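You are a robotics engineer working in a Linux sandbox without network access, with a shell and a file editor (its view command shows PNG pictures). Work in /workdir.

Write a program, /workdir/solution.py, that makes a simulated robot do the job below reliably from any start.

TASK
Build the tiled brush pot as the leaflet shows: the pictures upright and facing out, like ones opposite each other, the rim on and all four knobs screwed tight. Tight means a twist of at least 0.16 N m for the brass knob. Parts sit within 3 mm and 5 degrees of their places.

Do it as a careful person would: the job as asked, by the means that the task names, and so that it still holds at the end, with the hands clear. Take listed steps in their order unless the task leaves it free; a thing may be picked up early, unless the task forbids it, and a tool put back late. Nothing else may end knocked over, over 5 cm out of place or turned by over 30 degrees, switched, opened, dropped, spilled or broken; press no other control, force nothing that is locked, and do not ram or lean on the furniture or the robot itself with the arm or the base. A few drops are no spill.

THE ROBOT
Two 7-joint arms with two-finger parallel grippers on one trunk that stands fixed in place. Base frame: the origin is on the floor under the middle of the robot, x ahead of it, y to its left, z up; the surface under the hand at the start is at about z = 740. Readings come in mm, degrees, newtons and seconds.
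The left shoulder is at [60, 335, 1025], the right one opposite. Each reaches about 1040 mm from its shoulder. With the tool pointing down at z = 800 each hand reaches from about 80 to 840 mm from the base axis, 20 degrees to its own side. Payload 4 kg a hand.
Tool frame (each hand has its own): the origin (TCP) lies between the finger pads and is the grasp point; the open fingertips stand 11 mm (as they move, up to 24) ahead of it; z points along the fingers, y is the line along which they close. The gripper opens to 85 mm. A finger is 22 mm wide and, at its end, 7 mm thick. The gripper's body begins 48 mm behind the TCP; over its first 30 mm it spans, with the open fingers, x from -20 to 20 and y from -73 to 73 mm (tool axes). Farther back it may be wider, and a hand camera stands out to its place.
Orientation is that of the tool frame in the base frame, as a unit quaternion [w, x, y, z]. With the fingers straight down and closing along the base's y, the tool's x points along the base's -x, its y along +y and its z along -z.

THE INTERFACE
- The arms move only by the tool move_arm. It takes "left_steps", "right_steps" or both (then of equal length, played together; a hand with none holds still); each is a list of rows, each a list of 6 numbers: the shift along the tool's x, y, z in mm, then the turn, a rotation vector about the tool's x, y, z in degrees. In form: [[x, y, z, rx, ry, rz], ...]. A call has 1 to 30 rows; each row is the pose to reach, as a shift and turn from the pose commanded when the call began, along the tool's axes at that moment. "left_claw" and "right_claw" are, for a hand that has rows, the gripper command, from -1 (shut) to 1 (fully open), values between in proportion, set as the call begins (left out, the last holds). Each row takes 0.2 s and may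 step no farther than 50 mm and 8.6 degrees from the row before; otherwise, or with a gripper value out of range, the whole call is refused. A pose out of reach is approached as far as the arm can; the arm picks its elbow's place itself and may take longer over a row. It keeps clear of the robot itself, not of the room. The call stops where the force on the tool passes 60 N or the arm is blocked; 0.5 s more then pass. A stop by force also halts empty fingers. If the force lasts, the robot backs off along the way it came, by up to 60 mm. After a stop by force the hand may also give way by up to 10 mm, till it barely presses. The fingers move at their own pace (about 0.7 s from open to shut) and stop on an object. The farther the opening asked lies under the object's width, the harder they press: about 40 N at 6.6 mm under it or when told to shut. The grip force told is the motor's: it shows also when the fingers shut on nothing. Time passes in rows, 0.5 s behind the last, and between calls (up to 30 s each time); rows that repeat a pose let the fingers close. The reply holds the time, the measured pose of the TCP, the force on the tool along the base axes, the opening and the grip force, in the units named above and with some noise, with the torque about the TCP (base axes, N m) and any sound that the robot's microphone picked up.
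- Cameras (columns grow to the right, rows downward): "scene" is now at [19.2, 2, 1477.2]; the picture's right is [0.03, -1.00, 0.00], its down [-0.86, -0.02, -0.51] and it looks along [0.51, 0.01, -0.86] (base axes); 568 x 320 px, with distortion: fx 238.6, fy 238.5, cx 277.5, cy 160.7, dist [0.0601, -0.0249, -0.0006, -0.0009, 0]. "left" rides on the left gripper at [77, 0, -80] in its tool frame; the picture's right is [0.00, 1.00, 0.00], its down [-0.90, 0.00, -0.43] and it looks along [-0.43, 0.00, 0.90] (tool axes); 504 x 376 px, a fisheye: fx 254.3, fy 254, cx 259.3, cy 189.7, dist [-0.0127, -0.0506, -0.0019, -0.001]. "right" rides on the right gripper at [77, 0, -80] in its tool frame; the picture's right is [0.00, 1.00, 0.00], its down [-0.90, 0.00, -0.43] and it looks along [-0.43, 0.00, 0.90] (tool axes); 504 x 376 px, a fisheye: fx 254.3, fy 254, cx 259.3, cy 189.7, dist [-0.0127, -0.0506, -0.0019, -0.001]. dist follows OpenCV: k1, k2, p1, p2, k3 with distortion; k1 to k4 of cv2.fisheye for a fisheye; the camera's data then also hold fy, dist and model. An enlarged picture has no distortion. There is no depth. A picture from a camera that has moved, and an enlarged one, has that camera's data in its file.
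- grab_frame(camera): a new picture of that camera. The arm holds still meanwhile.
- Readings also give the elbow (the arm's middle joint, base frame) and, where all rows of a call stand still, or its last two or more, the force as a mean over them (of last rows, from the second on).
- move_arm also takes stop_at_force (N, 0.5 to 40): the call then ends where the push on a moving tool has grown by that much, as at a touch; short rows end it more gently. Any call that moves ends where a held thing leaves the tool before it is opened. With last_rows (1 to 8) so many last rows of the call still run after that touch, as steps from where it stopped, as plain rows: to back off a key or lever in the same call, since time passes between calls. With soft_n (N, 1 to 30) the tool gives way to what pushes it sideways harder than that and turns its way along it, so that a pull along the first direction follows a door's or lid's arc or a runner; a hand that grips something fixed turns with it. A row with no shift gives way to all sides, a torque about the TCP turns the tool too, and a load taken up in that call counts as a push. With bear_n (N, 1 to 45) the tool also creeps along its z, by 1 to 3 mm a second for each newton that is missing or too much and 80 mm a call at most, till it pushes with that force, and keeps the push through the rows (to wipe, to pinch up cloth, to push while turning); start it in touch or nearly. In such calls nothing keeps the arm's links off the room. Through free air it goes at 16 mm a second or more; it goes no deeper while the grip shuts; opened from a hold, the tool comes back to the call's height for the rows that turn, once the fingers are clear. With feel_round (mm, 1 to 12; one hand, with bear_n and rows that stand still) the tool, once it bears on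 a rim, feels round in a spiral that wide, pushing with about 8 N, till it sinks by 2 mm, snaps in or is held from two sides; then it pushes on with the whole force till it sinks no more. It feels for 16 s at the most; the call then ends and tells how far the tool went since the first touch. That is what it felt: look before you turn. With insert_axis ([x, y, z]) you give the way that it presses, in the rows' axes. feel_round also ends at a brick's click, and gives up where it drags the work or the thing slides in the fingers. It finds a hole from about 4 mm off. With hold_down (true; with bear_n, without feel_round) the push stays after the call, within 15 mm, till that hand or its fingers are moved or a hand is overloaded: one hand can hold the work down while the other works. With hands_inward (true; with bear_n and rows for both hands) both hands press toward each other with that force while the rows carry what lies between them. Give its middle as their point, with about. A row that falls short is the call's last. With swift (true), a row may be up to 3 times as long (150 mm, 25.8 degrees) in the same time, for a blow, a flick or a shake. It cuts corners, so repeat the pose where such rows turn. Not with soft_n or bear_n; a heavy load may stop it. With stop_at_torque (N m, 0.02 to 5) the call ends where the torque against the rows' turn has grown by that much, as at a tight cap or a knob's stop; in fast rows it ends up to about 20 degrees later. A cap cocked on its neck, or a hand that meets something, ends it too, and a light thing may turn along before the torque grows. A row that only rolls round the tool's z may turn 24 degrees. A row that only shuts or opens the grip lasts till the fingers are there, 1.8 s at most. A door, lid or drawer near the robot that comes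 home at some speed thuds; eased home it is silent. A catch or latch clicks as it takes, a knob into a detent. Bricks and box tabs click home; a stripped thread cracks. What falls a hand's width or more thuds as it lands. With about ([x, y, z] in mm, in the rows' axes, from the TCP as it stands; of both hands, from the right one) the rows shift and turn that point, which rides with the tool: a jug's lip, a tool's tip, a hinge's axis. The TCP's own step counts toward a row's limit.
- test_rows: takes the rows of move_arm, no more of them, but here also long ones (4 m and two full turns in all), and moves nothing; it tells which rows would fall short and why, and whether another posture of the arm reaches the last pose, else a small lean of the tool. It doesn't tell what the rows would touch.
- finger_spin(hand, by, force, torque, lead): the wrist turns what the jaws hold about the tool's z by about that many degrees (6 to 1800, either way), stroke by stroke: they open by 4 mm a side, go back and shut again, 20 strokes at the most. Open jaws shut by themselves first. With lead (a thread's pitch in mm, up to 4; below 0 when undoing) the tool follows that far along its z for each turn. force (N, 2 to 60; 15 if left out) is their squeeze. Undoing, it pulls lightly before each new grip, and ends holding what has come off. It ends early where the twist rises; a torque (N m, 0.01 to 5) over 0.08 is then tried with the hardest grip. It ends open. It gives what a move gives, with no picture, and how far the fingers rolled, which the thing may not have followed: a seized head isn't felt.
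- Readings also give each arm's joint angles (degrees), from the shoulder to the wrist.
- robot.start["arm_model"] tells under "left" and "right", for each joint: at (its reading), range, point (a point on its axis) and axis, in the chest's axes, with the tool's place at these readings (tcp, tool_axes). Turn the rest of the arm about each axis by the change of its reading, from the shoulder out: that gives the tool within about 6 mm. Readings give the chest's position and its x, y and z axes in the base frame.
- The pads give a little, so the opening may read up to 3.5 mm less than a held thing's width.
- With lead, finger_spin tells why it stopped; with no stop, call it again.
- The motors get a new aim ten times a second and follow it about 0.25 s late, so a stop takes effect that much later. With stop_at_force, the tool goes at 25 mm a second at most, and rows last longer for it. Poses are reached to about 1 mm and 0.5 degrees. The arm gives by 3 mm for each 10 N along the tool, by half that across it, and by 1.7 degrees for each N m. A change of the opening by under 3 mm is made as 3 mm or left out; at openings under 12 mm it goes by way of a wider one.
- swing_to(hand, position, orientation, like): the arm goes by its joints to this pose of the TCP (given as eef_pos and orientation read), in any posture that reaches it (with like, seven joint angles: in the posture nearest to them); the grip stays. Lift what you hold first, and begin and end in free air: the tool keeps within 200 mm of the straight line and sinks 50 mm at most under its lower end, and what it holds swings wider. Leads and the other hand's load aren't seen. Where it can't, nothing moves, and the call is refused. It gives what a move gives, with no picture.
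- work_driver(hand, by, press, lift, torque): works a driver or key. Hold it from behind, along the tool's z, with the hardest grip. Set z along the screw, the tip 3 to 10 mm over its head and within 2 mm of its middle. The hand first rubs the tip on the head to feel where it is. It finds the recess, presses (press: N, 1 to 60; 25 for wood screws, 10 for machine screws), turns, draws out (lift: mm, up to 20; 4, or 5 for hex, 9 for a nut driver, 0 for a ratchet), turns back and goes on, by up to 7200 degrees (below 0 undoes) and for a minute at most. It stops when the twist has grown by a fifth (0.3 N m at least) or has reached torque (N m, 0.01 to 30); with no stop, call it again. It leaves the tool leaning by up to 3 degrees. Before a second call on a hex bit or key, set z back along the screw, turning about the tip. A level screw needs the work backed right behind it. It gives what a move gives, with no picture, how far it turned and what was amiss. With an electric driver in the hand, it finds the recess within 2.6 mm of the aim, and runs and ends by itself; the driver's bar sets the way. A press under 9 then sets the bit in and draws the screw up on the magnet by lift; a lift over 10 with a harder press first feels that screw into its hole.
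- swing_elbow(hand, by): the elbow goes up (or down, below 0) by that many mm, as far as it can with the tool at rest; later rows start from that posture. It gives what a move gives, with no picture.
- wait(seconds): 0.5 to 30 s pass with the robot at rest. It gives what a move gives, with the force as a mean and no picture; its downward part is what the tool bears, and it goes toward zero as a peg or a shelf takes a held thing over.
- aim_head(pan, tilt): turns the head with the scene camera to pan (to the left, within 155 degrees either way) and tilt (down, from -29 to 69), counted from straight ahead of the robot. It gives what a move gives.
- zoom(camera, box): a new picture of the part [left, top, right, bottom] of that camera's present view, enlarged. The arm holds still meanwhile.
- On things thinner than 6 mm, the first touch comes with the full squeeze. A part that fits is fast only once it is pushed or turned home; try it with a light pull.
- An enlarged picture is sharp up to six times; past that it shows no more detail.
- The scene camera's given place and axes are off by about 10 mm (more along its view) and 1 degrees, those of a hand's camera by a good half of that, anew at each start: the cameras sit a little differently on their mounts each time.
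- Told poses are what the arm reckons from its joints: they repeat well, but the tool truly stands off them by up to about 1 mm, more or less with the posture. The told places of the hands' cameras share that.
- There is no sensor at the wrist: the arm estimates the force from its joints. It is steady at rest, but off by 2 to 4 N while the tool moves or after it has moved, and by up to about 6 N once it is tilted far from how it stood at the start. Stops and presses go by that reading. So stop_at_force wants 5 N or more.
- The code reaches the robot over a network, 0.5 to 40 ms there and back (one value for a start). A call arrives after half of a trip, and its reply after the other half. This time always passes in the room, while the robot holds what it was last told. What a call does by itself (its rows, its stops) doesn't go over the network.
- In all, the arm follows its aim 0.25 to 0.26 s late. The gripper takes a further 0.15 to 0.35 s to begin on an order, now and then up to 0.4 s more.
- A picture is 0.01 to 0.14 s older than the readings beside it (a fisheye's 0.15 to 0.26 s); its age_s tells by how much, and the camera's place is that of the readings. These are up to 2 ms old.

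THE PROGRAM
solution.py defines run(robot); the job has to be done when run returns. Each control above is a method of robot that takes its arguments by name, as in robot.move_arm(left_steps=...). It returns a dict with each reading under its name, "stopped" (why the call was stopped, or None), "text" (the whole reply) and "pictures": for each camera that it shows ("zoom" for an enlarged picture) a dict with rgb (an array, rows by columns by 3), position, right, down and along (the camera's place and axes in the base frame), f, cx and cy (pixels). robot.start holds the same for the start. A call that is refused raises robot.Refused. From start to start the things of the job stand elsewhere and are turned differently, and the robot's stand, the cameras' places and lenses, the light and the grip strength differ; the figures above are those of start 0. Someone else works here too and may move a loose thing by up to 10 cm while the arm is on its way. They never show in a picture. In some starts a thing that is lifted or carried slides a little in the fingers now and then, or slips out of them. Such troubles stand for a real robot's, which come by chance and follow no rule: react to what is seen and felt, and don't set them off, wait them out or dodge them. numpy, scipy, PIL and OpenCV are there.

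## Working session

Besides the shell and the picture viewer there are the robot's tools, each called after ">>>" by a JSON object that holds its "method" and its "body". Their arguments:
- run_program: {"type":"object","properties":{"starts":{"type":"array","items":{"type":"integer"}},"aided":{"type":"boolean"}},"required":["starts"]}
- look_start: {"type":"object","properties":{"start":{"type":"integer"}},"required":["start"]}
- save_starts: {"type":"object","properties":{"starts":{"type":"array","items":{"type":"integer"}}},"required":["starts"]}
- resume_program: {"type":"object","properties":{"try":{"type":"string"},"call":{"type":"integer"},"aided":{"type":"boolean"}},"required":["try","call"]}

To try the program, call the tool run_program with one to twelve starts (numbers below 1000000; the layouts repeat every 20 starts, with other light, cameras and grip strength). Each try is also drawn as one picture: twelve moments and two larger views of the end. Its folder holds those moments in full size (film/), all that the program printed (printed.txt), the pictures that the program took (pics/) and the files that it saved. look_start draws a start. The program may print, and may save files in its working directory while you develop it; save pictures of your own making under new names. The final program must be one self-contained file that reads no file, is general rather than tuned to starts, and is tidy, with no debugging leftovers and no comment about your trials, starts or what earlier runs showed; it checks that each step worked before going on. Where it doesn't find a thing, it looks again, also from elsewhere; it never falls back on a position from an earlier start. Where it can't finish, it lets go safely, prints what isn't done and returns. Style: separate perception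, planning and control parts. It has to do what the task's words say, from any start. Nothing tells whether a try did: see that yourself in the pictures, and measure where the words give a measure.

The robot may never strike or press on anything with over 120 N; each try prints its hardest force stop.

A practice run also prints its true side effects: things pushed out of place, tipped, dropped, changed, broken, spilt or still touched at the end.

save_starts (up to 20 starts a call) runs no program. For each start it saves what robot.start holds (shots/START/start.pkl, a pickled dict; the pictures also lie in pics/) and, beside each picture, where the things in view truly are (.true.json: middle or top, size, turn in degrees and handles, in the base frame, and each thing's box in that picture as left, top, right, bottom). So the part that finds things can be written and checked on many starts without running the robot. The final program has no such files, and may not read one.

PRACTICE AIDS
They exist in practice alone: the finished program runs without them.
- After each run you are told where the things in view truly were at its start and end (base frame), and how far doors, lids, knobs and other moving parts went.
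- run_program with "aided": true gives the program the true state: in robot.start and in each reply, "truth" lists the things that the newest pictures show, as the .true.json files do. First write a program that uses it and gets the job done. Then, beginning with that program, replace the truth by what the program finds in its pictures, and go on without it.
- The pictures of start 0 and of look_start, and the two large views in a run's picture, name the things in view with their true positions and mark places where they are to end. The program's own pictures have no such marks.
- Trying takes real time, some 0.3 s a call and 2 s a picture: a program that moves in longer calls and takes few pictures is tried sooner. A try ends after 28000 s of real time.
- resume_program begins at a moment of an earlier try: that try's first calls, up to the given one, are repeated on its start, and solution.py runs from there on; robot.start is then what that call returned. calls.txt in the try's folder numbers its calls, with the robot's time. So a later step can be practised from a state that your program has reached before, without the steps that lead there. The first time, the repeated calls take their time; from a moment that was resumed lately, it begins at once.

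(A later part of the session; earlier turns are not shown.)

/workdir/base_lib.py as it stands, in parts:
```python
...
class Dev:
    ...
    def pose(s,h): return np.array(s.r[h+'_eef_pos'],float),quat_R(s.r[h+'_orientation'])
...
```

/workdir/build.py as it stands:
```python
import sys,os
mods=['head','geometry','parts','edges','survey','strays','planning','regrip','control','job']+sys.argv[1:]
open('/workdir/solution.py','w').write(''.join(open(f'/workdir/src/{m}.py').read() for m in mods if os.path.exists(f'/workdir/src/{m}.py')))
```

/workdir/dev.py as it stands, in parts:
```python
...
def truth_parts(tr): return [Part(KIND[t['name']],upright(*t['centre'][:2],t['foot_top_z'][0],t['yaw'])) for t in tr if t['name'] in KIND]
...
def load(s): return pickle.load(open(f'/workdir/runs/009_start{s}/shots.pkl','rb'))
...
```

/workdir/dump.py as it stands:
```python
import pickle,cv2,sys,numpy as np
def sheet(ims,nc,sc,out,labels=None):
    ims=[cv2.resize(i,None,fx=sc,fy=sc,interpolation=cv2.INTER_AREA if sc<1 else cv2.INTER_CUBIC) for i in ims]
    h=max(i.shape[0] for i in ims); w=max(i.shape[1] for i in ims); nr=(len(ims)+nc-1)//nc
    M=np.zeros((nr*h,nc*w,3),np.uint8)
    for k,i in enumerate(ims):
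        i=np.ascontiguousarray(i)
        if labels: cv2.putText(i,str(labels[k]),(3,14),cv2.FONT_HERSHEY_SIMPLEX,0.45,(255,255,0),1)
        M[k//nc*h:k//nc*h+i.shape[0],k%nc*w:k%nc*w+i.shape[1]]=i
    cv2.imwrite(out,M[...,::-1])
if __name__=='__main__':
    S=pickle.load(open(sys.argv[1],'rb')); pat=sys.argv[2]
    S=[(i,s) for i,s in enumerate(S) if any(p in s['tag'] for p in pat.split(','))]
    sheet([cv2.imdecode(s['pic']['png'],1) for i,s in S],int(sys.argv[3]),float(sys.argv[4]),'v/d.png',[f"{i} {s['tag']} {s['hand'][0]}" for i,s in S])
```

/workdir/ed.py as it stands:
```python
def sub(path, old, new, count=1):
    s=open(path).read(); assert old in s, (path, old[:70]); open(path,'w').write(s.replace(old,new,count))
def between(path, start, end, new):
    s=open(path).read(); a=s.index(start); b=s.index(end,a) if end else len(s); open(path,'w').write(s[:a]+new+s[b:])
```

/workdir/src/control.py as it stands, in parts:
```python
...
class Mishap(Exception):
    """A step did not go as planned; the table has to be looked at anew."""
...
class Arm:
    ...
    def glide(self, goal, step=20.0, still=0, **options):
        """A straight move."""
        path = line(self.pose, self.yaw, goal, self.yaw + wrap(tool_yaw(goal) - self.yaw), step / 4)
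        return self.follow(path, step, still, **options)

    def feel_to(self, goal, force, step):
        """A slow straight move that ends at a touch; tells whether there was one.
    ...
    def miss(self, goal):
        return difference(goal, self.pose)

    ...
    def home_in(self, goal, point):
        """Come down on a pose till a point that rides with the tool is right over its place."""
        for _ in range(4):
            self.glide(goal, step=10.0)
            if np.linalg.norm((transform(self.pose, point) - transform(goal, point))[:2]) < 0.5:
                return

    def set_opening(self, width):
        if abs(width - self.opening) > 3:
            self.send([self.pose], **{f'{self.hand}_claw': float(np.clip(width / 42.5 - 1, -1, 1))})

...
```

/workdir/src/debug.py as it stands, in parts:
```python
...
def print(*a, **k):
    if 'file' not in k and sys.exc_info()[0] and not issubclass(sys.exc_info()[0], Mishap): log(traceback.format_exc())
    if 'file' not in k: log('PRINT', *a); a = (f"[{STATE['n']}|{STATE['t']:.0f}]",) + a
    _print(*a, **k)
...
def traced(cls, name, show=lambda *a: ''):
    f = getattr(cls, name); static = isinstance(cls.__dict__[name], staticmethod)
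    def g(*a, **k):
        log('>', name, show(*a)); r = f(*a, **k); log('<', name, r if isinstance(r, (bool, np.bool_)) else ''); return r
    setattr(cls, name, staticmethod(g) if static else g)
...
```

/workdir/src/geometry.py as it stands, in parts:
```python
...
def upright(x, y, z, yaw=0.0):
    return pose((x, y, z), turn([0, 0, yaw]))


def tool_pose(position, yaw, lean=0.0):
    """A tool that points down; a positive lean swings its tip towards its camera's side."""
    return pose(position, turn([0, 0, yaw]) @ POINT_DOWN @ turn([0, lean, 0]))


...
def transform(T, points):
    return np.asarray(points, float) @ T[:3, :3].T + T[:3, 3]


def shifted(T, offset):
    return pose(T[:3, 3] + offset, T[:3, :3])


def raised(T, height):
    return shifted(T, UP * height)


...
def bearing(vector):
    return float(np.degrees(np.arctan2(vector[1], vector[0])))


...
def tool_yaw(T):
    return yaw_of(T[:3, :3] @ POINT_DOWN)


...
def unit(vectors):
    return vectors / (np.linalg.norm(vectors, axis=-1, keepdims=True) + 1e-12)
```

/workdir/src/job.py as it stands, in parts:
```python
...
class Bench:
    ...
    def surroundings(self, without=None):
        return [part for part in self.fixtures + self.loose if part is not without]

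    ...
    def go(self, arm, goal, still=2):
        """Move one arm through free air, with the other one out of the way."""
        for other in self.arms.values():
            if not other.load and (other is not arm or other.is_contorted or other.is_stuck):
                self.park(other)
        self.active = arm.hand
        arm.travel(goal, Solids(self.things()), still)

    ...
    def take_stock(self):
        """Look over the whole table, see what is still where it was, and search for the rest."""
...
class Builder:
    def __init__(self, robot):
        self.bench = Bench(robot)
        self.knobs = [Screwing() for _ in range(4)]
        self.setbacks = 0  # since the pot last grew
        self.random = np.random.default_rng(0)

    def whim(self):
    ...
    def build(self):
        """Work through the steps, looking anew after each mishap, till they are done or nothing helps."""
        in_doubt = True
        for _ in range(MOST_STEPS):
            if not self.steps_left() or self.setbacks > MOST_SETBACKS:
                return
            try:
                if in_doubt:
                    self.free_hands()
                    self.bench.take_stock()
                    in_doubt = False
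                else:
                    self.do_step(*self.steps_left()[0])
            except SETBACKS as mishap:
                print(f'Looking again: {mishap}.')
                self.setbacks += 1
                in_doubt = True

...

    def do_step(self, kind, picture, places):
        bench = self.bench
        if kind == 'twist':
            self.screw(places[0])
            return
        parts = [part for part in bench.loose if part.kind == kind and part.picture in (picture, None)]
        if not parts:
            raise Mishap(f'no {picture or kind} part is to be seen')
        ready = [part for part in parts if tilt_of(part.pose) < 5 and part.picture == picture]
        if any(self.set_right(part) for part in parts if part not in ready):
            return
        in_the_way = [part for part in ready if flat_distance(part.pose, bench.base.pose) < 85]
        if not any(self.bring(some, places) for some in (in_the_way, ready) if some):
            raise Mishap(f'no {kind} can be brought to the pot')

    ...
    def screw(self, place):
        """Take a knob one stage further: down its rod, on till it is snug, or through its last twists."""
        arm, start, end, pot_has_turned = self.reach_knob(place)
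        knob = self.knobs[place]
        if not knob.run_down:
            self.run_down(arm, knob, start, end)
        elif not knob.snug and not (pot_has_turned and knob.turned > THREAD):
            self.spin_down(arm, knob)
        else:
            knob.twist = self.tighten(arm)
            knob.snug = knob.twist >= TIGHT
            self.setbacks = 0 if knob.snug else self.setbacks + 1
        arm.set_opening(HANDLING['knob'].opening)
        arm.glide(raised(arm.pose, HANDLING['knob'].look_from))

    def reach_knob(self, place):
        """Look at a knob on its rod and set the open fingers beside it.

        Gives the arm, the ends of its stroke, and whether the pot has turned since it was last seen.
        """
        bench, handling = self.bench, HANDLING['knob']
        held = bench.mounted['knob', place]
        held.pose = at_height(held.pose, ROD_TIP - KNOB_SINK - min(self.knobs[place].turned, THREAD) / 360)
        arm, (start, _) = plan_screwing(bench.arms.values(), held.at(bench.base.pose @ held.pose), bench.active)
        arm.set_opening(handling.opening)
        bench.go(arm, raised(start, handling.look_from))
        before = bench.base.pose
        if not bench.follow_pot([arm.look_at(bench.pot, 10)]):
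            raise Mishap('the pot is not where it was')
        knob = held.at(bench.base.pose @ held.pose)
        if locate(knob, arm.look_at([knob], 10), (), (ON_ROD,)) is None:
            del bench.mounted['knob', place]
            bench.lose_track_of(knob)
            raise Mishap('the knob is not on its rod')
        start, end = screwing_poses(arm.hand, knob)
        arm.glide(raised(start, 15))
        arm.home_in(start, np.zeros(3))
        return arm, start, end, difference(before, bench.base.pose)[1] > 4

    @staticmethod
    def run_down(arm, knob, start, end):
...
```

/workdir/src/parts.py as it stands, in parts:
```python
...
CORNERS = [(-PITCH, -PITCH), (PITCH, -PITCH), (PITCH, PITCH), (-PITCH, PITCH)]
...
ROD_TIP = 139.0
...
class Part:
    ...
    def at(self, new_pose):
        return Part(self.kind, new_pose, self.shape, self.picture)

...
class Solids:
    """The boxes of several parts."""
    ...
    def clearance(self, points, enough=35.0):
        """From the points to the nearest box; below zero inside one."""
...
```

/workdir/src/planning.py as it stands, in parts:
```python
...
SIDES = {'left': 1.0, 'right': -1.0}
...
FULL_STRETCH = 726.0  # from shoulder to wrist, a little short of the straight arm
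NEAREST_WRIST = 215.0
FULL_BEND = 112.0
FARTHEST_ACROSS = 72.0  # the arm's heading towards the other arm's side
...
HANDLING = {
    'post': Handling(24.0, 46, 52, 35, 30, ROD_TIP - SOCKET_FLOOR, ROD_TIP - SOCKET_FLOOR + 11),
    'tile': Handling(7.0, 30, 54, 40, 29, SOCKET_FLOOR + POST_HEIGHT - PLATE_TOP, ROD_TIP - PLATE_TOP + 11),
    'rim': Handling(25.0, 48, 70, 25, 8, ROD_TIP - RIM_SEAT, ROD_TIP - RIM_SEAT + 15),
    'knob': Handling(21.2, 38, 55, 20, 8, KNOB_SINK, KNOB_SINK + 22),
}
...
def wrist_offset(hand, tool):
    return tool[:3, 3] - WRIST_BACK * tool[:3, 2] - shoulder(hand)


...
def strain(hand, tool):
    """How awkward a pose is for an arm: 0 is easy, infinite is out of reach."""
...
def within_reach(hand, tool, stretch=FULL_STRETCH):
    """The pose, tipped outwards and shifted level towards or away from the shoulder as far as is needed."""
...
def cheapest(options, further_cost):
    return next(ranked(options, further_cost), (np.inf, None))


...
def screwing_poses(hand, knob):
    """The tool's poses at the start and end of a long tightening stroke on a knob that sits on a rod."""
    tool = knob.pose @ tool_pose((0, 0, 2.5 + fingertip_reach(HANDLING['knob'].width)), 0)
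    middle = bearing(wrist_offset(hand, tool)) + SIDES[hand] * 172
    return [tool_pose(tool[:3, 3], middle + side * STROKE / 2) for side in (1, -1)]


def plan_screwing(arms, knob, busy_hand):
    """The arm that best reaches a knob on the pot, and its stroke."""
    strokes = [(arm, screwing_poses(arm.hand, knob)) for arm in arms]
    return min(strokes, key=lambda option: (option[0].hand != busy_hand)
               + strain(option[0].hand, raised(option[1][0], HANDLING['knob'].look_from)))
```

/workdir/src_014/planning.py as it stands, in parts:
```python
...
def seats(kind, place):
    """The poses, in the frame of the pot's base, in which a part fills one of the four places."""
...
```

```bash
cd /workdir; cat runs/036_start68/log.txt | cut -c1-420
```

```text
[0|0] NOTE left [660.3 -45.4 932.9] tilt 1.0565001098674713 yaw -85.37991555839517 274.62008444160483 [32.2, 71.6, 16.4, 2.3, -16.1, 105.2, -126.2] 0.0 [-2.9, 0.4, 2.6] [401.0, 122.0, 1155.9] stretch 737.7204497869855
[0|0] NOTE right [ 419.2 -539.8 1084.2] tilt 0.2562037303318334 yaw -70.04974655908273 -70.04974655908273 [-2.0, 15.7, 38.8, 84.0, -9.9, 83.7, 150.7] 38.1 [-0.8, -0.2, 0.2] [178.0, -340.9, 1429.1] stretch 553.4457648857654
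[0|0] NOTE [{'name': 'brass knob', 'centre': [504.0, -39.0, 749.0], 'size': [22.0, 22.0, 19.0], 'yaw': -128.0, 'tilt': 0, 'foot_top_z': [740.0, 759.0]}, {'name': 'brass knob', 'centre': [428.0, -225.0, 749.0], 'size': [22.0, 22.0, 19.0], 'yaw': 21.0, 'tilt': 0, 'foot_top_z': [740.0, 759.0]}, {'name': 'brass knob', 'centre': [439.0, -297.0, 749.0], 'size': [22.0, 22.0, 19.0], 'yaw': 82.0, 'tilt': 0, 'foot_top_z': [740
[0|0] NOTE tilt 0.05 row 3 st
[0|0] NOTE tilt 0.1 row 3 st
[0|0] NOTE tilt 0.2 row 3 st
[0|0] NOTE tilt 0.3 row 3 st
[0|0] NOTE tilt 0.5 row 3 st
[0|0] NOTE tilt 0.8 row 3 st
[0|0] NOTE tilt 1.2 row 3 st
[0|0] NOTE tilt 2 row 3 st
[0|0] NOTE tilt 4 row 1 st
[0|0] NOTE shift x 0.1 row 3 st z row 3 st
[0|0] NOTE shift x 0.2 row 3 st z row 3 st
[0|0] NOTE shift x 0.3 row 3 st z row 3 st
[0|0] NOTE shift x 0.5 row 3 st z row 3 st
[0|0] NOTE shift x 1 row 3 st z row 3 st
[0|0] NOTE shift x 2 row 1 st z row 1 st
[0|0] NOTE shift x 4 row 1 st z row 1 st
[0|0] NOTE shift x 10 row 1 st z row 1 st
```

```bash
cd /workdir; cat t8.py; ls shots | tr '\n' ' '; sed -n 135,345p src/planning.py
```

```text
from dev import *
def layout(s):
    th={}
    for c in ['scene','left','right']:
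        for t in json.load(open(f'shots/{s}/pics/000_{c}.true.json'))['things']: th[(t['name'],tuple(t['centre']))]=t
    return truth_parts(th.values())
for s in range(20):
    P=layout(s); base=[p for p in P if p.kind=='base'][0]; busy='left'; out=[]; t=time.time()
    for kind in('post','tile','rim','knob'):
        places=[0] if kind=='rim' else list(range(4))
        while places:
            parts=[p for p in P if p.kind==kind and not getattr(p,'done',0)]
            if not parts: out.append('none'); break
            plans=[plan_transfer(parts,pl,base,P,busy,lambda:0) for pl in places]
            c,tr=max(plans,key=lambda p:p[0])
            if tr is None: out.append(f'{kind}:FAIL'); break
            places.remove(tr.place); tr.part.pose=base.pose@tr.seat; tr.part.done=1; busy=tr.hand
            out.append(f"{kind[0]}{tr.hand[0].upper()}{round(tilt_of(tr.grasp@pose(rotation=POINT_DOWN)))}:{c:.1f}")
    print(s,*out,round(time.time()-t))
0 1 10 11 12 13 14 15 16 17 18 19 2 3 4 5 6 7 8 9         stretches = [[within_reach(hand, tool, FULL_STRETCH + 3) for tool in line(*one, *other)]
                     for one, other in zip(stops, stops[1:])]
        if all(is_clear(tool, wanted) for stretch in stretches for tool in stretch[::3]):
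            return stretches
    return None


def ranked(options, further_cost):
    """Goes through the possible ones of (cost, option) pairs, the best first.

    The further cost of an option is worked out only when it may matter.
    """
    queue = [(cost, True, i, option) for i, (cost, option) in enumerate(options)]
    heapq.heapify(queue)
    while queue and np.isfinite(queue[0][0]):
        cost, unfinished, i, option = heapq.heappop(queue)
        if unfinished:
            heapq.heappush(queue, (cost + further_cost(option), False, i, option))
        else:
            yield cost, option


def cheapest(options, further_cost):
    return next(ranked(options, further_cost), (np.inf, None))


def rest_pose(hand):
    return tool_pose((420, SIDES[hand] * 540, CRUISE_Z), SIDES[hand] * 70)


def survey_poses(hand, attempt):
    """High poses from which a hand's camera covers its half of the table; they differ from attempt to attempt."""
    aside = turn(UP * 100 * attempt) @ (45 * bool(attempt), 0, 0)
    places = [aside + (x, SIDES[hand] * y, CRUISE_Z) for x, y in ((450, 380), (620, 330), (600, 60), (440, 60))]
    return [within_reach(hand, tool_pose(place, bearing(place - shoulder(hand)) + SIDES[hand] * 20)) for place in places]


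def circling_poses(hand, base):
    """Poses from which the camera sees the pot's base from all round."""
    above = transform(base.pose, UP * 205)
    poses = []
    for wound, lean, ahead in ((20, 0, -15), (100, 0, 25), (180, 20, 25), (260, 0, -5), (325, -10, 25)):
        tool = tool_pose(above, bearing(above - shoulder(hand)) + SIDES[hand] * wound, lean)
        poses.append(within_reach(hand, at_height(tool @ pose((ahead, 0, 0)), above[2]), 712))
    return poses


def glancing_poses(hand, point):
    """Poses over a point and round about it, from which the camera sees what is near."""
    middle = np.r_[point[:2], max(point[2] + 30, 1000)]
    return [within_reach(hand, tool_pose(middle + turn([0, 0, yaw]) @ (40, 0, 0), yaw), 712)
            for yaw in bearing(middle - shoulder(hand)) + SIDES[hand] * np.array([50, 130, 210, 290])]


def viewpoint(arms, eye, targets, busy_hand, others=()):
    """The arm and the pose that best show the targets from about the eye, and the cost."""
    options = []
    for arm, yaw, lean in itertools.product(arms, range(0, 360, 15), (0, 15, -15)):
        tool = tool_pose((0, 0, 0), yaw, lean)
        wanted = shifted(tool, eye - (tool @ arm.lens.mount)[:3, 3])
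        tool = within_reach(arm.hand, wanted, 700)
        cost = strain(arm.hand, tool) + abs(lean) / 30 + flat_distance(tool, wanted) / 30 + (arm.hand != busy_hand)
        options.append((cost, (arm, tool)))
    solids = Solids(others)
    blocked = np.mean(solids.hide(targets, eye, 0.0)) if others else 0.0

    def further_cost(option):
        arm, tool = option
        if room(tool, arm.body, solids) < 15:
            return np.inf
        return 20 * np.mean(~arm.lens.sees(tool, targets, arm.occluders(tool)))

    cost, best = cheapest(options, further_cost)
    return cost + 10 * blocked, best


def close_viewpoints(arms, part, busy_hand, others):
    """Three arms and poses that show a part from different sides."""
    headings = range(0, 360, 40)
    eyes = [np.r_[part.middle[:2], max(1020, part.corners[:, 2].max() + 160)] + turn(UP * heading) @ (110, 0, 0)
            for heading in headings]
    choices = [viewpoint(arms, eye, part.skin[::3], busy_hand, others) for eye in eyes]

    def cost(trio):
        apart = min(abs(wrap(headings[a] - headings[b])) for a, b in itertools.combinations(trio, 2))
        return sum(choices[i][0] for i in trio) + (120 - apart) / 12

    best = [choices[i][1] for i in min(itertools.combinations(range(len(eyes)), 3), key=cost) if choices[i][1]]
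    return sorted(best, key=lambda option: (option[0].hand != busy_hand, winding(option[0].hand, option[1])))


def pose_beside_pot(arm, hover, base, solids):
    """A low pose that a part from afar can be carried to before it is lifted over the pot, or None."""
    away = (arm.pose - base.pose)[:2, 3]
    if np.linalg.norm(away) < BESIDE_POT:
        return None
    place = np.r_[base.pose[:2, 3] + BESIDE_POT * unit(away), arm.pose[2, 3]]
    options = [pose(place + UP * rise, hover[:3, :3]) for rise in range(15, 100, 15)]
    return next((tool for tool in options if strain(arm.hand, tool) < 10 and room(tool, arm.body, solids) > 32), None)


def sighting_pose(arm, hover, base):
    """A pose from which the nearest rods' tips show past the gripper and its load, even if that has slid down."""
    hover = raised(hover, 0.7 * HANDLING[arm.load.kind].slide)
    tips = transform(base.pose, [(x, y, ROD_TIP) for x, y in CORNERS])
    needed = 1 + 2 * (np.linalg.norm((tips - arm.carried(hover)[0].middle)[:, :2], axis=1) < 55)
    back = -unit(hover[:3, 0] * (1, 1, 0))
    distances = (0,) if arm.load.kind == 'knob' else (0, 20, 40, 60)
    options = [within_reach(arm.hand, shifted(hover, back * distance), 722) for distance in distances]
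    return max(options, key=lambda tool: needed @ arm.lens.sees(tool, tips, arm.occluders(tool)))


def grasps(part):
    """(Cost, tool pose in the part's frame) for the ways to grip an upright part."""
    tip = fingertip_reach(HANDLING[part.kind].width)
    result = []
    for lean in (0, 15, -15) if part.kind == 'knob' else (0, 15, 30, -15):
        low_corner = pose((5 * np.sign(lean), 0, -tip))
        height = 1.5 + 6 * abs(np.sin(np.radians(lean)))
        if part.kind == 'post':
            tools = [tool_pose((0, 0, POST_HEIGHT - 11), yaw, lean) for yaw in range(0, 360, 90)]
        elif part.kind == 'tile':
            tools = [tool_pose((0, 0, TILE_HEIGHT - 7), yaw, lean) for yaw in (0, 180)]
        elif part.kind == 'rim':
            tools = [upright(0, 0, 0, side) @ tool_pose((0, 47.5, height), yaw, lean) @ low_corner
                     for side in range(0, 360, 90) for yaw in (0, 180)]
        else:
            tools = [tool_pose((0, 0, height), yaw, lean) @ low_corner for yaw in range(0, 360, 30)]
        result += [(abs(lean) / 10 + (lean < 0), tool) for tool in tools]
    return result


@dataclass
class Transfer:
    hand: str
    part: Part
    grasp: np.ndarray
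    place: int
    seat: np.ndarray


def crowding(tool, kind, height, solids):
    """How tight it is for the open gripper at a pose and on its way down there."""
    body = gripper_body(HANDLING[kind].opening)
    gap = min(room(raised(tool, up), body, solids) for up in np.linspace(0, height, 4))
    return np.inf if gap < 4 else (max(0, 20 - gap) / 7) ** 2


def plan_transfer(parts, place, base, others, busy_hand, whim):
    """The easiest way to bring one of the parts to a place in the pot, and its cost."""
    kind = parts[0].kind
    handling = HANDLING[kind]
    options = []
    for part, hand in itertools.product(parts, SIDES):
        for cost, grasp in grasps(part):
            pick = part.pose @ grasp
            cost += whim() + (hand != busy_hand) + strain(hand, raised(pick, handling.look_from)) + 0.2 * strain(hand, pick)
            for seat in seats(kind, place) if np.isfinite(cost) else ():
                put = base.pose @ seat @ grasp
                swing = abs(winding(hand, put) - winding(hand, pick)) / 300
                options.append((cost + swing + strain(hand, raised(put, handling.hover)) + 0.2 * strain(hand, put),
                                Transfer(hand, part, grasp, place, seat)))
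    solids = {part: Solids([other for other in others if other is not part]) for part in parts}
    at_pick = {}

    def further_cost(transfer):
        part, grasp = transfer.part, transfer.grasp
        key = (part, grasp.tobytes())
        if key not in at_pick:
            at_pick[key] = crowding(part.pose @ grasp, kind, handling.look_from, solids[part])
        if np.isinf(at_pick[key]):
            return np.inf
        return at_pick[key] + 0.3 * crowding(base.pose @ transfer.seat @ grasp, kind, handling.hover, solids[part])

    return cheapest(options, further_cost)


def groove_entry(hand, tile, seat):
    """Tool poses that lead a tilted tile into its grooves, one corner after the other.

    The first corner is held over its groove, dipped in and pushed to the groove's end; then the tile is set upright.
    """
    def poses(side):
        corner = pose((side * SIZES['tile'][0] / 2, 0, 0))
        return [seat @ pose((side * along, 0, HANDLING['tile'].entry - depth)) @ corner
                @ pose(rotation=turn([0, side * tilt, 0])) @ inverse(corner) @ inverse(tile.pose)
                for along, depth, tilt in ((-2.5, -3, 7), (-2.5, 4.5, 7), (2.5, 4.5, 7), (2.5, 4.5, 0), (2.5, 12, 0))]

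    return min(poses(1), poses(-1), key=lambda tools: strain(hand, tools[0]))


def centred_in_fingers(held, grasp):
    """A part's pose in the tool frame once the fingers have drawn it to their middle."""
    return shifted(held, (0, -(held @ grasp)[1, 3], 0))


def screwing_poses(hand, knob):
    """The tool's poses at the start and end of a long tightening stroke on a knob that sits on a rod."""
    tool = knob.pose @ tool_pose((0, 0, 2.5 + fingertip_reach(HANDLING['knob'].width)), 0)
    middle = bearing(wrist_offset(hand, tool)) + SIDES[hand] * 172
    return [tool_pose(tool[:3, 3], middle + side * STROKE / 2) for side in (1, -1)]


def plan_screwing(arms, knob, busy_hand):
    """The arm that best reaches a knob on the pot, and its stroke."""
    strokes = [(arm, screwing_poses(arm.hand, knob)) for arm in arms]
    return min(strokes, key=lambda option: (option[0].hand != busy_hand)
               + strain(option[0].hand, raised(option[1][0], HANDLING['knob'].look_from)))
```

```bash
cd /workdir; cat > t41.py <<'E'
from dev import *
for s in range(20):
    th={}
    for c in ['scene','left','right']:
        for t in json.load(open(f'shots/{s}/pics/000_{c}.true.json'))['things']: th[t['name']]=t
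    b=th['pot base']; B=upright(*b['centre'][:2],740,b['yaw'])
    out=[]
    for x,y in CORNERS:
        k=Part('knob',B@upright(x,y,135))
        out.append(min(np.linalg.norm(wrist_offset(h,screwing_poses(h,k)[0])) for h in SIDES))
    print(s,b['centre'][:2],b['yaw'],np.round(out), th.get('leaflet',{}).get('centre'))
E
python t41.py; sed -n 1,12p dev.py
```

```text
0 [454.0, 30.0] 167.0 [556. 477. 510. 561.] None
1 [530.0, -121.0] 20.0 [505. 590. 596. 513.] None
2 [408.0, 59.0] -124.0 [439. 446. 524. 522.] None
3 [454.0, 84.0] -89.0 [446. 495. 561. 518.] None
4 [596.0, -17.0] 25.0 [605. 691. 657. 609.] None
5 [468.0, -141.0] -176.0 [544. 469. 436. 516.] None
6 [507.0, 83.0] 172.0 [573. 492. 525. 602.] None
7 [523.0, -19.0] -7.0 [531. 598. 630. 554.] None
8 [635.0, -57.0] -52.0 [615. 634. 718. 695.] None
9 [540.0, -100.0] -70.0 [531. 521. 606. 614.] None
10 [479.0, 34.0] -175.0 [557. 489. 529. 601.] None
11 [571.0, -9.0] 108.0 [667. 639. 583. 583.] None
12 [640.0, -83.0] -171.0 [713. 631. 608. 692.] None
13 [594.0, -7.0] 8.0 [598. 679. 669. 600.] None
14 [551.0, 63.0] -99.0 [538. 569. 647. 620.] None
15 [547.0, 28.0] -94.0 [548. 575. 643. 625.] None
16 [506.0, 100.0] 180.0 [558. 481. 523. 595.] None
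17 [576.0, -54.0] -66.0 [579. 572. 658. 658.] None
18 [472.0, 96.0] -80.0 [453. 510. 571. 520.] None
19 [617.0, -111.0] -125.0 [644. 570. 619. 688.] None
import pickle,sys,time,json,os
for m in ('geometry','parts','edges','survey','strays','planning','regrip'):
    if os.path.exists(f'/workdir/src/{m}.py'): exec(compile(open(f'/workdir/src/{m}.py').read(),m,'exec'))
from dump import sheet
np.set_printoptions(precision=2,suppress=True,linewidth=160)
def mkview(s,err=np.eye(4)):
    p=s['pic']; R=np.c_[p['right'],p['down'],p['along']]; U,_,V=np.linalg.svd(R)
    return View(cv2.imdecode(p['png'],1).astype(np.float32),pose(p['position'],U@V)@err,p['f'],np.array([p['cx'],p['cy']]),[Part('gripper',s['tool'],gripper_shape(s['width']))])
KIND={'pot base':'base','grooved post':'post','tall fish tile':'tile','tall flower tile':'tile','square rim':'rim','brass knob':'knob','peg stand':'stand','tile rack':'rack'}
def truth_parts(tr): return [Part(KIND[t['name']],upright(*t['centre'][:2],t['foot_top_z'][0],t['yaw'])) for t in tr if t['name'] in KIND]
def overlay(view,parts,others=(),sc=1):
    im=np.ascontiguousarray(cv2.resize(np.clip(view.image,0,255).astype(np.uint8),None,fx=sc,fy=sc,interpolation=cv2.INTER_CUBIC))
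```

```bash
cd /workdir; python - <<'E'
from ed import *
p='src/planning.py'
between(p,'def plan_screwing(',None,'''def plan_screwing(arms, knob, busy_hand):
    """The arm that best reaches a knob on the pot, or None."""
    options = [((arm.hand != busy_hand) + strain(arm.hand, screwing_poses(arm.hand, knob)[0]), arm) for arm in arms]
    return cheapest(options, lambda arm: 0)[1]


def screwing_stretch(base):
    """How far an arm has to stretch to screw a knob onto the rod that is hardest to reach."""
    knobs = [Part('knob', base.pose @ seats('knob', place)[0]) for place in range(4)]
    return max(min(np.linalg.norm(wrist_offset(hand, screwing_poses(hand, knob)[0])) for hand in SIDES) for knob in knobs)


def plan_pull(base, solids):
    """The hand, its grip on a rod and the shift that draw the bare base into easy reach, or None.

    The base trails straight behind the rod, and the fingers shut along the way, so that it neither turns nor tips.
    """
    options = []
    for corner, distance in itertools.product(CORNERS, (15, 25, 35, 45)):
        tip = transform(base.pose, (*corner, ROD_TIP))
        shift = distance * unit((tip - base.pose[:3, 3]) * (1, 1, 0))
        moved = base.at(shifted(base.pose, shift))
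        cost = distance / 10 + max(screwing_stretch(moved) - EASY_STRETCH + 8, 0) + max(5 - solids.clearance(moved.skin), 0) / 2
        for hand, side in itertools.product(SIDES, (-90, 90)):
            grip = tool_pose(tip, bearing(shift) + side)
            options.append((cost + strain(hand, raised(grip, 40)), (hand, grip, shift)))
    return cheapest(options, lambda option: 0)[1]
''')
sub(p,"NEAREST_WRIST = 215.0\n","EASY_STRETCH = 714.0\nNEAREST_WRIST = 215.0\n")
p='src/job.py'
sub(p,'''                    self.bench.take_stock()
                    in_doubt = False
''','''                    self.bench.take_stock()
                    in_doubt = self.draw_base_nearer()
''')
sub(p,'''    def do_step(self, kind, picture, places):''','''    def draw_base_nearer(self):
        """Draw the bare base by one of its rods if another is barely in reach; tells whether that was done."""
        bench = self.bench
        is_far = not bench.mounted and screwing_stretch(bench.base) > EASY_STRETCH
        plan = plan_pull(bench.base, Solids(bench.surroundings())) if is_far and not self.setbacks else None
        if plan is None:
            return False
        hand, grip, shift = plan
        arm, self.setbacks = bench.arms[hand], 1
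        arm.set_opening(24)
        bench.go(arm, raised(grip, 40))
        if not arm.feel_to(grip, 8.0, 5.0):
            arm.set_opening(0)
            arm.glide(shifted(grip, shift), step=3.0, stop_at_force=20.0)
            arm.set_opening(24)
        arm.glide(raised(arm.pose, 40), step=10.0)
        return True

    def do_step(self, kind, picture, places):''')
sub(p,'''        arm.glide(raised(arm.pose, HANDLING['knob'].look_from))

    def reach_knob''','''        arm.glide(within_reach(arm.hand, raised(arm.pose, HANDLING['knob'].look_from), 722))

    def reach_knob''')
sub(p,'''        arm, (start, _) = plan_screwing(bench.arms.values(), held.at(bench.base.pose @ held.pose), bench.active)
        arm.set_opening(handling.opening)
        bench.go(arm, raised(start, handling.look_from))
''','''        knob = held.at(bench.base.pose @ held.pose)
        arm = plan_screwing(bench.arms.values(), knob, bench.active)
        if arm is None:
            raise Mishap('neither arm reaches the knob')
        arm.set_opening(handling.opening)
        bench.go(arm, within_reach(arm.hand, raised(screwing_poses(arm.hand, knob)[0], handling.look_from), 722))
''')
sub(p,'''        arm.home_in(start, np.zeros(3))
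        return arm, start''','''        arm.home_in(start, np.zeros(3))
        if arm.miss(start)[0] > 4:
            raise Mishap('the fingers do not get beside the knob')
        return arm, start''')
E
grep -n "722\|712\|, 700" src/*.py | grep -v exp | cut -c1-170; sed -n '/^def plan_screwing/,$p' src/planning.py | tail -5; head -5 src/regrip.py
cat > t42.py <<'E'
from dev import *
def layout(s):
    th={}
    for c in ['scene','left','right']:
        for t in json.load(open(f'shots/{s}/pics/000_{c}.true.json'))['things']: th[(t['name'],tuple(t['centre']))]=t
    return truth_parts(th.values())
for s,xy,yaw in [(8,None,0),(12,None,0),(8,(645,0),45),(8,(645,-45),0),(12,(650,-20),30),(4,(650,-17),25)]:
    P=layout(s); base=[p for p in P if p.kind=='base'][0]
    if xy: base.pose=upright(*xy,740,yaw)
    t=time.time(); S=Solids([p for p in P if p is not base]); hand,grip,shift=plan_pull(base,S); m=base.at(shifted(base.pose,shift))
    print(s,round(screwing_stretch(base)),hand,grip[:3,3],round(tool_yaw(grip)),shift,round(screwing_stretch(m)),round(S.clearance(m.skin)),round(time.time()-t,1))
E
python t42.py
```

```text
src/job.py:515:        arm.glide(within_reach(arm.hand, raised(arm.pose, HANDLING['knob'].look_from), 722))
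src/job.py:530:        bench.go(arm, within_reach(arm.hand, raised(screwing_poses(arm.hand, knob)[0], handling.look_from), 722))
src/planning.py:179:        poses.append(within_reach(hand, at_height(tool @ pose((ahead, 0, 0)), above[2]), 712))
src/planning.py:186:    return [within_reach(hand, tool_pose(middle + turn([0, 0, yaw]) @ (40, 0, 0), yaw), 712)
src/planning.py:196:        tool = within_reach(arm.hand, wanted, 700)
src/planning.py:244:    options = [within_reach(arm.hand, shifted(hover, back * distance), 722) for distance in distances]
src/survey.py:8:MAP_X, MAP_Y = np.meshgrid(np.arange(200, 940, CELL), np.arange(-700, 700, CELL), indexing='ij')
        cost = distance / 10 + max(screwing_stretch(moved) - EASY_STRETCH + 8, 0) + max(5 - solids.clearance(moved.skin), 0) / 2
        for hand, side in itertools.product(SIDES, (-90, 90)):
            grip = tool_pose(tip, bearing(shift) + side)
            options.append((cost + strain(hand, raised(grip, 40)), (hand, grip, shift)))
    return cheapest(options, lambda option: 0)[1]


# ======================================================================================
# Planning, 2: standing up a part that has fallen
# ======================================================================================
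8 718 right [571.83 -49.24 879.  ] -97 [-14.89   1.83   0.  ] 705 15 0.0
12 713 right [ 602.59 -134.49  879.  ] 144 [ -8.82 -12.14   0.  ] 700 35 0.0
8 753 left [581.36   0.   879.  ] 90 [-45.   0.   0.] 715 -4 0.1
8 737 right [600. -90. 879.] 135 [-24.75 -24.75   0.  ] 705 35 0.0
12 740 left [588.53  -3.53 879.  ] 75 [-43.47  11.65   0.  ] 707 -4 0.0
4 738 left [590.2    4.77 879.  ] 70 [-42.29  15.39   0.  ] 708 35 0.0
```

```bash
cd /workdir; python - <<'E'
from ed import *
p='src/job.py'
sub(p,"if is_far and not self.setbacks else None","if is_far and self.pulls < 2 else None")
sub(p,"        arm, self.setbacks = bench.arms[hand], 1\n","        arm, self.pulls = bench.arms[hand], self.pulls + 1\n")
sub(p,"        self.setbacks = 0  # since the pot last grew\n","        self.setbacks = 0  # since the pot last grew\n        self.pulls = 0\n")
sub(p,"HANDLING['knob'].look_from), 722))","HANDLING['knob'].look_from), EASY_STRETCH))")
sub(p,"handling.look_from), 722))","handling.look_from), EASY_STRETCH))")
p='src/planning.py'
sub(p,"above[2]), 712))","above[2]), EASY_STRETCH))")
sub(p,"(40, 0, 0), yaw), 712)","(40, 0, 0), yaw), EASY_STRETCH)")
sub(p,"EASY_STRETCH = 714.0","EASY_STRETCH = 712.0")
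sub(p,"back * distance), 722)","back * distance), FULL_STRETCH - 4)")
sub(p,"wanted, 700)","wanted, EASY_STRETCH - 12)")
E
cat > src/exp11.py <<'E'
_ss = screwing_stretch
def screwing_stretch(base): return _ss(base) + 30
MOST_STEPS = 4
traced(Builder, 'draw_base_nearer')
E
python build.py debug exp11
```

```text
(no output)
```

>>> {"method": "run_program", "body": {"starts": [68,32,24,39], "aided": true}}

```text
start 68: the program ran to its end; ended at 247 s after 142 calls; force stops 0; side effects: none; picture: runs/037_start68/film.png
truly, at the start (base frame, mm): pot base middle [635.0, -57.0, 809.0], turned -52.0 degrees; grooved post middle [445.0, 117.0, 804.0], turned -95.0 degrees; tall fish tile middle [535.0, -254.0, 802.0], turned -87.0 degrees; grooved post middle [507.0, 111.0, 804.0], turned -5.0 degrees; tall flower tile middle [596.0, -251.0, 802.0], turned -87.0 degrees; grooved post middle [569.0, 106.0, 804.0], turned -95.0 degrees; tall fish tile middle [658.0, -248.0, 802.0], turned -87.0 degrees; grooved post middle [631.0, 100.0, 804.0], turned 175.0 degrees; tall flower tile middle [720.0, -244.0, 802.0], turned -87.0 degrees; square rim middle [523.0, 261.0, 746.0], turned 57.0 degrees; brass knob middle [504.0, -39.0, 749.0], turned -128.0 degrees; brass knob middle [428.0, -225.0, 749.0], turned 21.0 degrees; brass knob middle [439.0, -297.0, 749.0], turned 82.0 degrees; brass knob middle [449.0, -444.0, 749.0], turned 85.0 degrees; tile rack middle [627.0, -249.0, 759.0], turned -87.0 degrees; peg stand middle [538.0, 109.0, 757.0], turned -95.0 degrees
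truly, at the end (base frame, mm): pot base middle [590.0, -53.0, 809.0], turned -52.0 degrees; grooved post middle [446.0, 117.0, 804.0], turned -95.0 degrees; tall fish tile middle [535.0, -254.0, 802.0], turned -87.0 degrees; grooved post middle [582.0, -116.0, 804.0], turned 38.0 degrees; tall flower tile middle [596.0, -251.0, 802.0], turned -87.0 degrees; grooved post middle [569.0, 106.0, 804.0], turned -95.0 degrees; tall fish tile middle [658.0, -248.0, 802.0], turned -87.0 degrees; grooved post middle [653.0, -60.0, 804.0], turned 127.0 degrees; tall flower tile middle [720.0, -244.0, 802.0], turned -87.0 degrees; square rim middle [523.0, 261.0, 746.0], turned 57.0 degrees; brass knob middle [491.0, -34.0, 749.0], turned -140.0 degrees; brass knob middle [428.0, -225.0, 749.0], turned 21.0 degrees; brass knob middle [439.0, -297.0, 749.0], turned 82.0 degrees; brass knob middle [449.0, -444.0, 749.0], turned 85.0 degrees; unfired yellow dish middle [434.0, 540.0, 750.0], turned -83.0 degrees; unfired yellow dish middle [521.0, 540.0, 750.0], turned -95.0 degrees
[142|246] Not done: 2 post(s) not in place.
[142|246] Not done: 2 fish tile(s) not in place.
[142|246] Not done: 2 flower tile(s) not in place.
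[142|246] Not done: 1 rim(s) not in place.
[142|246] Not done: 4 knob(s) not in place.
end t 246.5 calls 142 pictures 44 cpu 25 MB 254

start 32: the program ran to its end; ended at 256 s after 140 calls; force stops 0; side effects: none; picture: runs/037_start32/film.png
truly, at the start (base frame, mm): pot base middle [640.0, -83.0, 809.0], turned -171.0 degrees; grooved post middle [475.0, 191.0, 804.0], turned -119.0 degrees; tall fish tile middle [512.0, -334.0, 802.0], turned -75.0 degrees; grooved post middle [529.0, 162.0, 804.0], turned -29.0 degrees; tall flower tile middle [572.0, -318.0, 802.0], turned -75.0 degrees; grooved post middle [583.0, 132.0, 804.0], turned -119.0 degrees; tall fish tile middle [632.0, -302.0, 802.0], turned -75.0 degrees; grooved post middle [638.0, 102.0, 804.0], turned 151.0 degrees; tall flower tile middle [692.0, -286.0, 802.0], turned -75.0 degrees; square rim middle [614.0, 354.0, 746.0], turned 99.0 degrees; brass knob middle [531.0, -199.0, 749.0], turned -78.0 degrees; brass knob middle [392.0, -219.0, 749.0], turned -55.0 degrees; brass knob middle [505.0, -7.0, 749.0], turned -156.0 degrees; brass knob middle [504.0, -506.0, 749.0], turned 135.0 degrees; peg stand middle [556.0, 147.0, 757.0], turned -119.0 degrees; tile rack middle [602.0, -310.0, 759.0], turned -75.0 degrees
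truly, at the end (base frame, mm): pot base middle [612.0, -120.0, 809.0], turned -170.0 degrees; grooved post middle [649.0, -67.0, 804.0], turned -170.0 degrees; tall fish tile middle [512.0, -334.0, 802.0], turned -75.0 degrees; grooved post middle [665.0, -156.0, 804.0], turned 100.0 degrees; tall flower tile middle [572.0, -318.0, 802.0], turned -75.0 degrees; grooved post middle [584.0, 132.0, 804.0], turned -119.0 degrees; tall fish tile middle [632.0, -302.0, 802.0], turned -75.0 degrees; grooved post middle [638.0, 102.0, 804.0], turned 151.0 degrees; tall flower tile middle [692.0, -286.0, 802.0], turned -75.0 degrees; square rim middle [614.0, 354.0, 746.0], turned 99.0 degrees; brass knob middle [531.0, -199.0, 749.0], turned -78.0 degrees; brass knob middle [392.0, -219.0, 749.0], turned -55.0 degrees; brass knob middle [505.0, -7.0, 749.0], turned -156.0 degrees; brass knob middle [504.0, -506.0, 749.0], turned 135.0 degrees; unfired yellow dish middle [434.0, 540.0, 750.0], turned -83.0 degrees; unfired teal cup middle [519.0, 630.0, 762.0], turned -95.0 degrees
[140|256] Not done: 2 post(s) not in place.
[140|256] Not done: 2 fish tile(s) not in place.
[140|256] Not done: 2 flower tile(s) not in place.
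[140|256] Not done: 1 rim(s) not in place.
[140|256] Not done: 4 knob(s) not in place.
end t 255.7 calls 140 pictures 44 cpu 26 MB 256

start 24: the program ran to its end; ended at 263 s after 141 calls; force stops 0; side effects: none; picture: runs/037_start24/film.png
truly, at the start (base frame, mm): pot base middle [596.0, -17.0, 809.0], turned 25.0 degrees; grooved post middle [411.0, 151.0, 804.0], turned -87.0 degrees; tall fish tile middle [483.0, -269.0, 802.0], turned -102.0 degrees; grooved post middle [473.0, 154.0, 804.0], turned 3.0 degrees; tall flower tile middle [544.0, -282.0, 802.0], turned -102.0 degrees; grooved post middle [535.0, 157.0, 804.0], turned -87.0 degrees; tall fish tile middle [605.0, -294.0, 802.0], turned -102.0 degrees; grooved post middle [597.0, 160.0, 804.0], turned -177.0 degrees; tall flower tile middle [665.0, -307.0, 802.0], turned -102.0 degrees; square rim middle [633.0, 305.0, 746.0], turned -45.0 degrees; brass knob middle [634.0, -165.0, 749.0], turned 100.0 degrees; brass knob middle [392.0, -415.0, 749.0], turned 88.0 degrees; brass knob middle [467.0, -94.0, 749.0], turned 163.0 degrees; brass knob middle [747.0, -349.0, 749.0], turned 53.0 degrees; tile rack middle [574.0, -288.0, 759.0], turned -102.0 degrees; peg stand middle [504.0, 156.0, 757.0], turned -87.0 degrees
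truly, at the end (base frame, mm): pot base middle [587.0, -40.0, 809.0], turned 24.0 degrees; grooved post middle [411.0, 151.0, 804.0], turned -87.0 degrees; tall fish tile middle [483.0, -269.0, 802.0], turned -102.0 degrees; grooved post middle [473.0, 154.0, 804.0], turned 3.0 degrees; tall flower tile middle [544.0, -282.0, 802.0], turned -102.0 degrees; grooved post middle [535.0, 157.0, 804.0], turned -87.0 degrees; tall fish tile middle [605.0, -294.0, 802.0], turned -102.0 degrees; grooved post middle [658.0, 78.0, 752.0], turned 61.0 degrees; tall flower tile middle [665.0, -307.0, 802.0], turned -102.0 degrees; square rim middle [633.0, 305.0, 746.0], turned -45.0 degrees; brass knob middle [634.0, -165.0, 749.0], turned 100.0 degrees; brass knob middle [392.0, -415.0, 749.0], turned 88.0 degrees; brass knob middle [467.0, -94.0, 749.0], turned 163.0 degrees; brass knob middle [747.0, -349.0, 749.0], turned 53.0 degrees; unfired yellow dish middle [434.0, 540.0, 750.0], turned -83.0 degrees; unfired teal cup middle [519.0, 630.0, 762.0], turned -95.0 degrees
[98|174] Looking again: the post slipped out of the fingers.
[141|263] Not done: 4 post(s) not in place.
[141|263] Not done: 2 fish tile(s) not in place.
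[141|263] Not done: 2 flower tile(s) not in place.
[141|263] Not done: 1 rim(s) not in place.
[141|263] Not done: 4 knob(s) not in place.
end t 262.6 calls 141 pictures 52 cpu 44 MB 381

start 39: the program ran to its end; ended at 247 s after 143 calls; force stops 0; side effects: none; picture: runs/037_start39/film.png
truly, at the start (base frame, mm): pot base middle [617.0, -111.0, 809.0], turned -125.0 degrees; grooved post middle [445.0, 83.0, 804.0], turned -103.0 degrees; tall fish tile middle [452.0, -361.0, 802.0], turned -89.0 degrees; grooved post middle [506.0, 69.0, 804.0], turned -13.0 degrees; tall flower tile middle [514.0, -360.0, 802.0], turned -89.0 degrees; grooved post middle [566.0, 56.0, 804.0], turned -103.0 degrees; tall fish tile middle [576.0, -359.0, 802.0], turned -89.0 degrees; grooved post middle [627.0, 42.0, 804.0], turned 167.0 degrees; tall flower tile middle [638.0, -357.0, 802.0], turned -89.0 degrees; square rim middle [514.0, 241.0, 746.0], turned 131.0 degrees; brass knob middle [648.0, -491.0, 749.0], turned -47.0 degrees; brass knob middle [401.0, -199.0, 749.0], turned 130.0 degrees; brass knob middle [438.0, -449.0, 749.0], turned -131.0 degrees; brass knob middle [447.0, -503.0, 749.0], turned -121.0 degrees; peg stand middle [536.0, 62.0, 757.0], turned -103.0 degrees; tile rack middle [545.0, -359.0, 759.0], turned -89.0 degrees
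truly, at the end (base frame, mm): pot base middle [601.0, -114.0, 809.0], turned -125.0 degrees; grooved post middle [445.0, 83.0, 804.0], turned -103.0 degrees; tall fish tile middle [452.0, -361.0, 802.0], turned -89.0 degrees; grooved post middle [611.0, -176.0, 804.0], turned 55.0 degrees; tall flower tile middle [514.0, -360.0, 802.0], turned -89.0 degrees; grooved post middle [566.0, 55.0, 804.0], turned -103.0 degrees; tall fish tile middle [576.0, -359.0, 802.0], turned -89.0 degrees; grooved post middle [663.0, -102.0, 804.0], turned 145.0 degrees; tall flower tile middle [638.0, -357.0, 802.0], turned -89.0 degrees; square rim middle [514.0, 241.0, 746.0], turned 131.0 degrees; brass knob middle [648.0, -491.0, 749.0], turned -47.0 degrees; brass knob middle [401.0, -199.0, 749.0], turned 130.0 degrees; brass knob middle [438.0, -449.0, 749.0], turned -131.0 degrees; brass knob middle [447.0, -503.0, 749.0], turned -121.0 degrees; unfired yellow dish middle [434.0, 490.0, 750.0], turned -83.0 degrees; unfired teal cup middle [519.0, 580.0, 762.0], turned -95.0 degrees
[143|247] Not done: 2 post(s) not in place.
[143|247] Not done: 2 fish tile(s) not in place.
[143|247] Not done: 2 flower tile(s) not in place.
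[143|247] Not done: 1 rim(s) not in place.
[143|247] Not done: 4 knob(s) not in place.
end t 247.4 calls 143 pictures 44 cpu 24 MB 257
```

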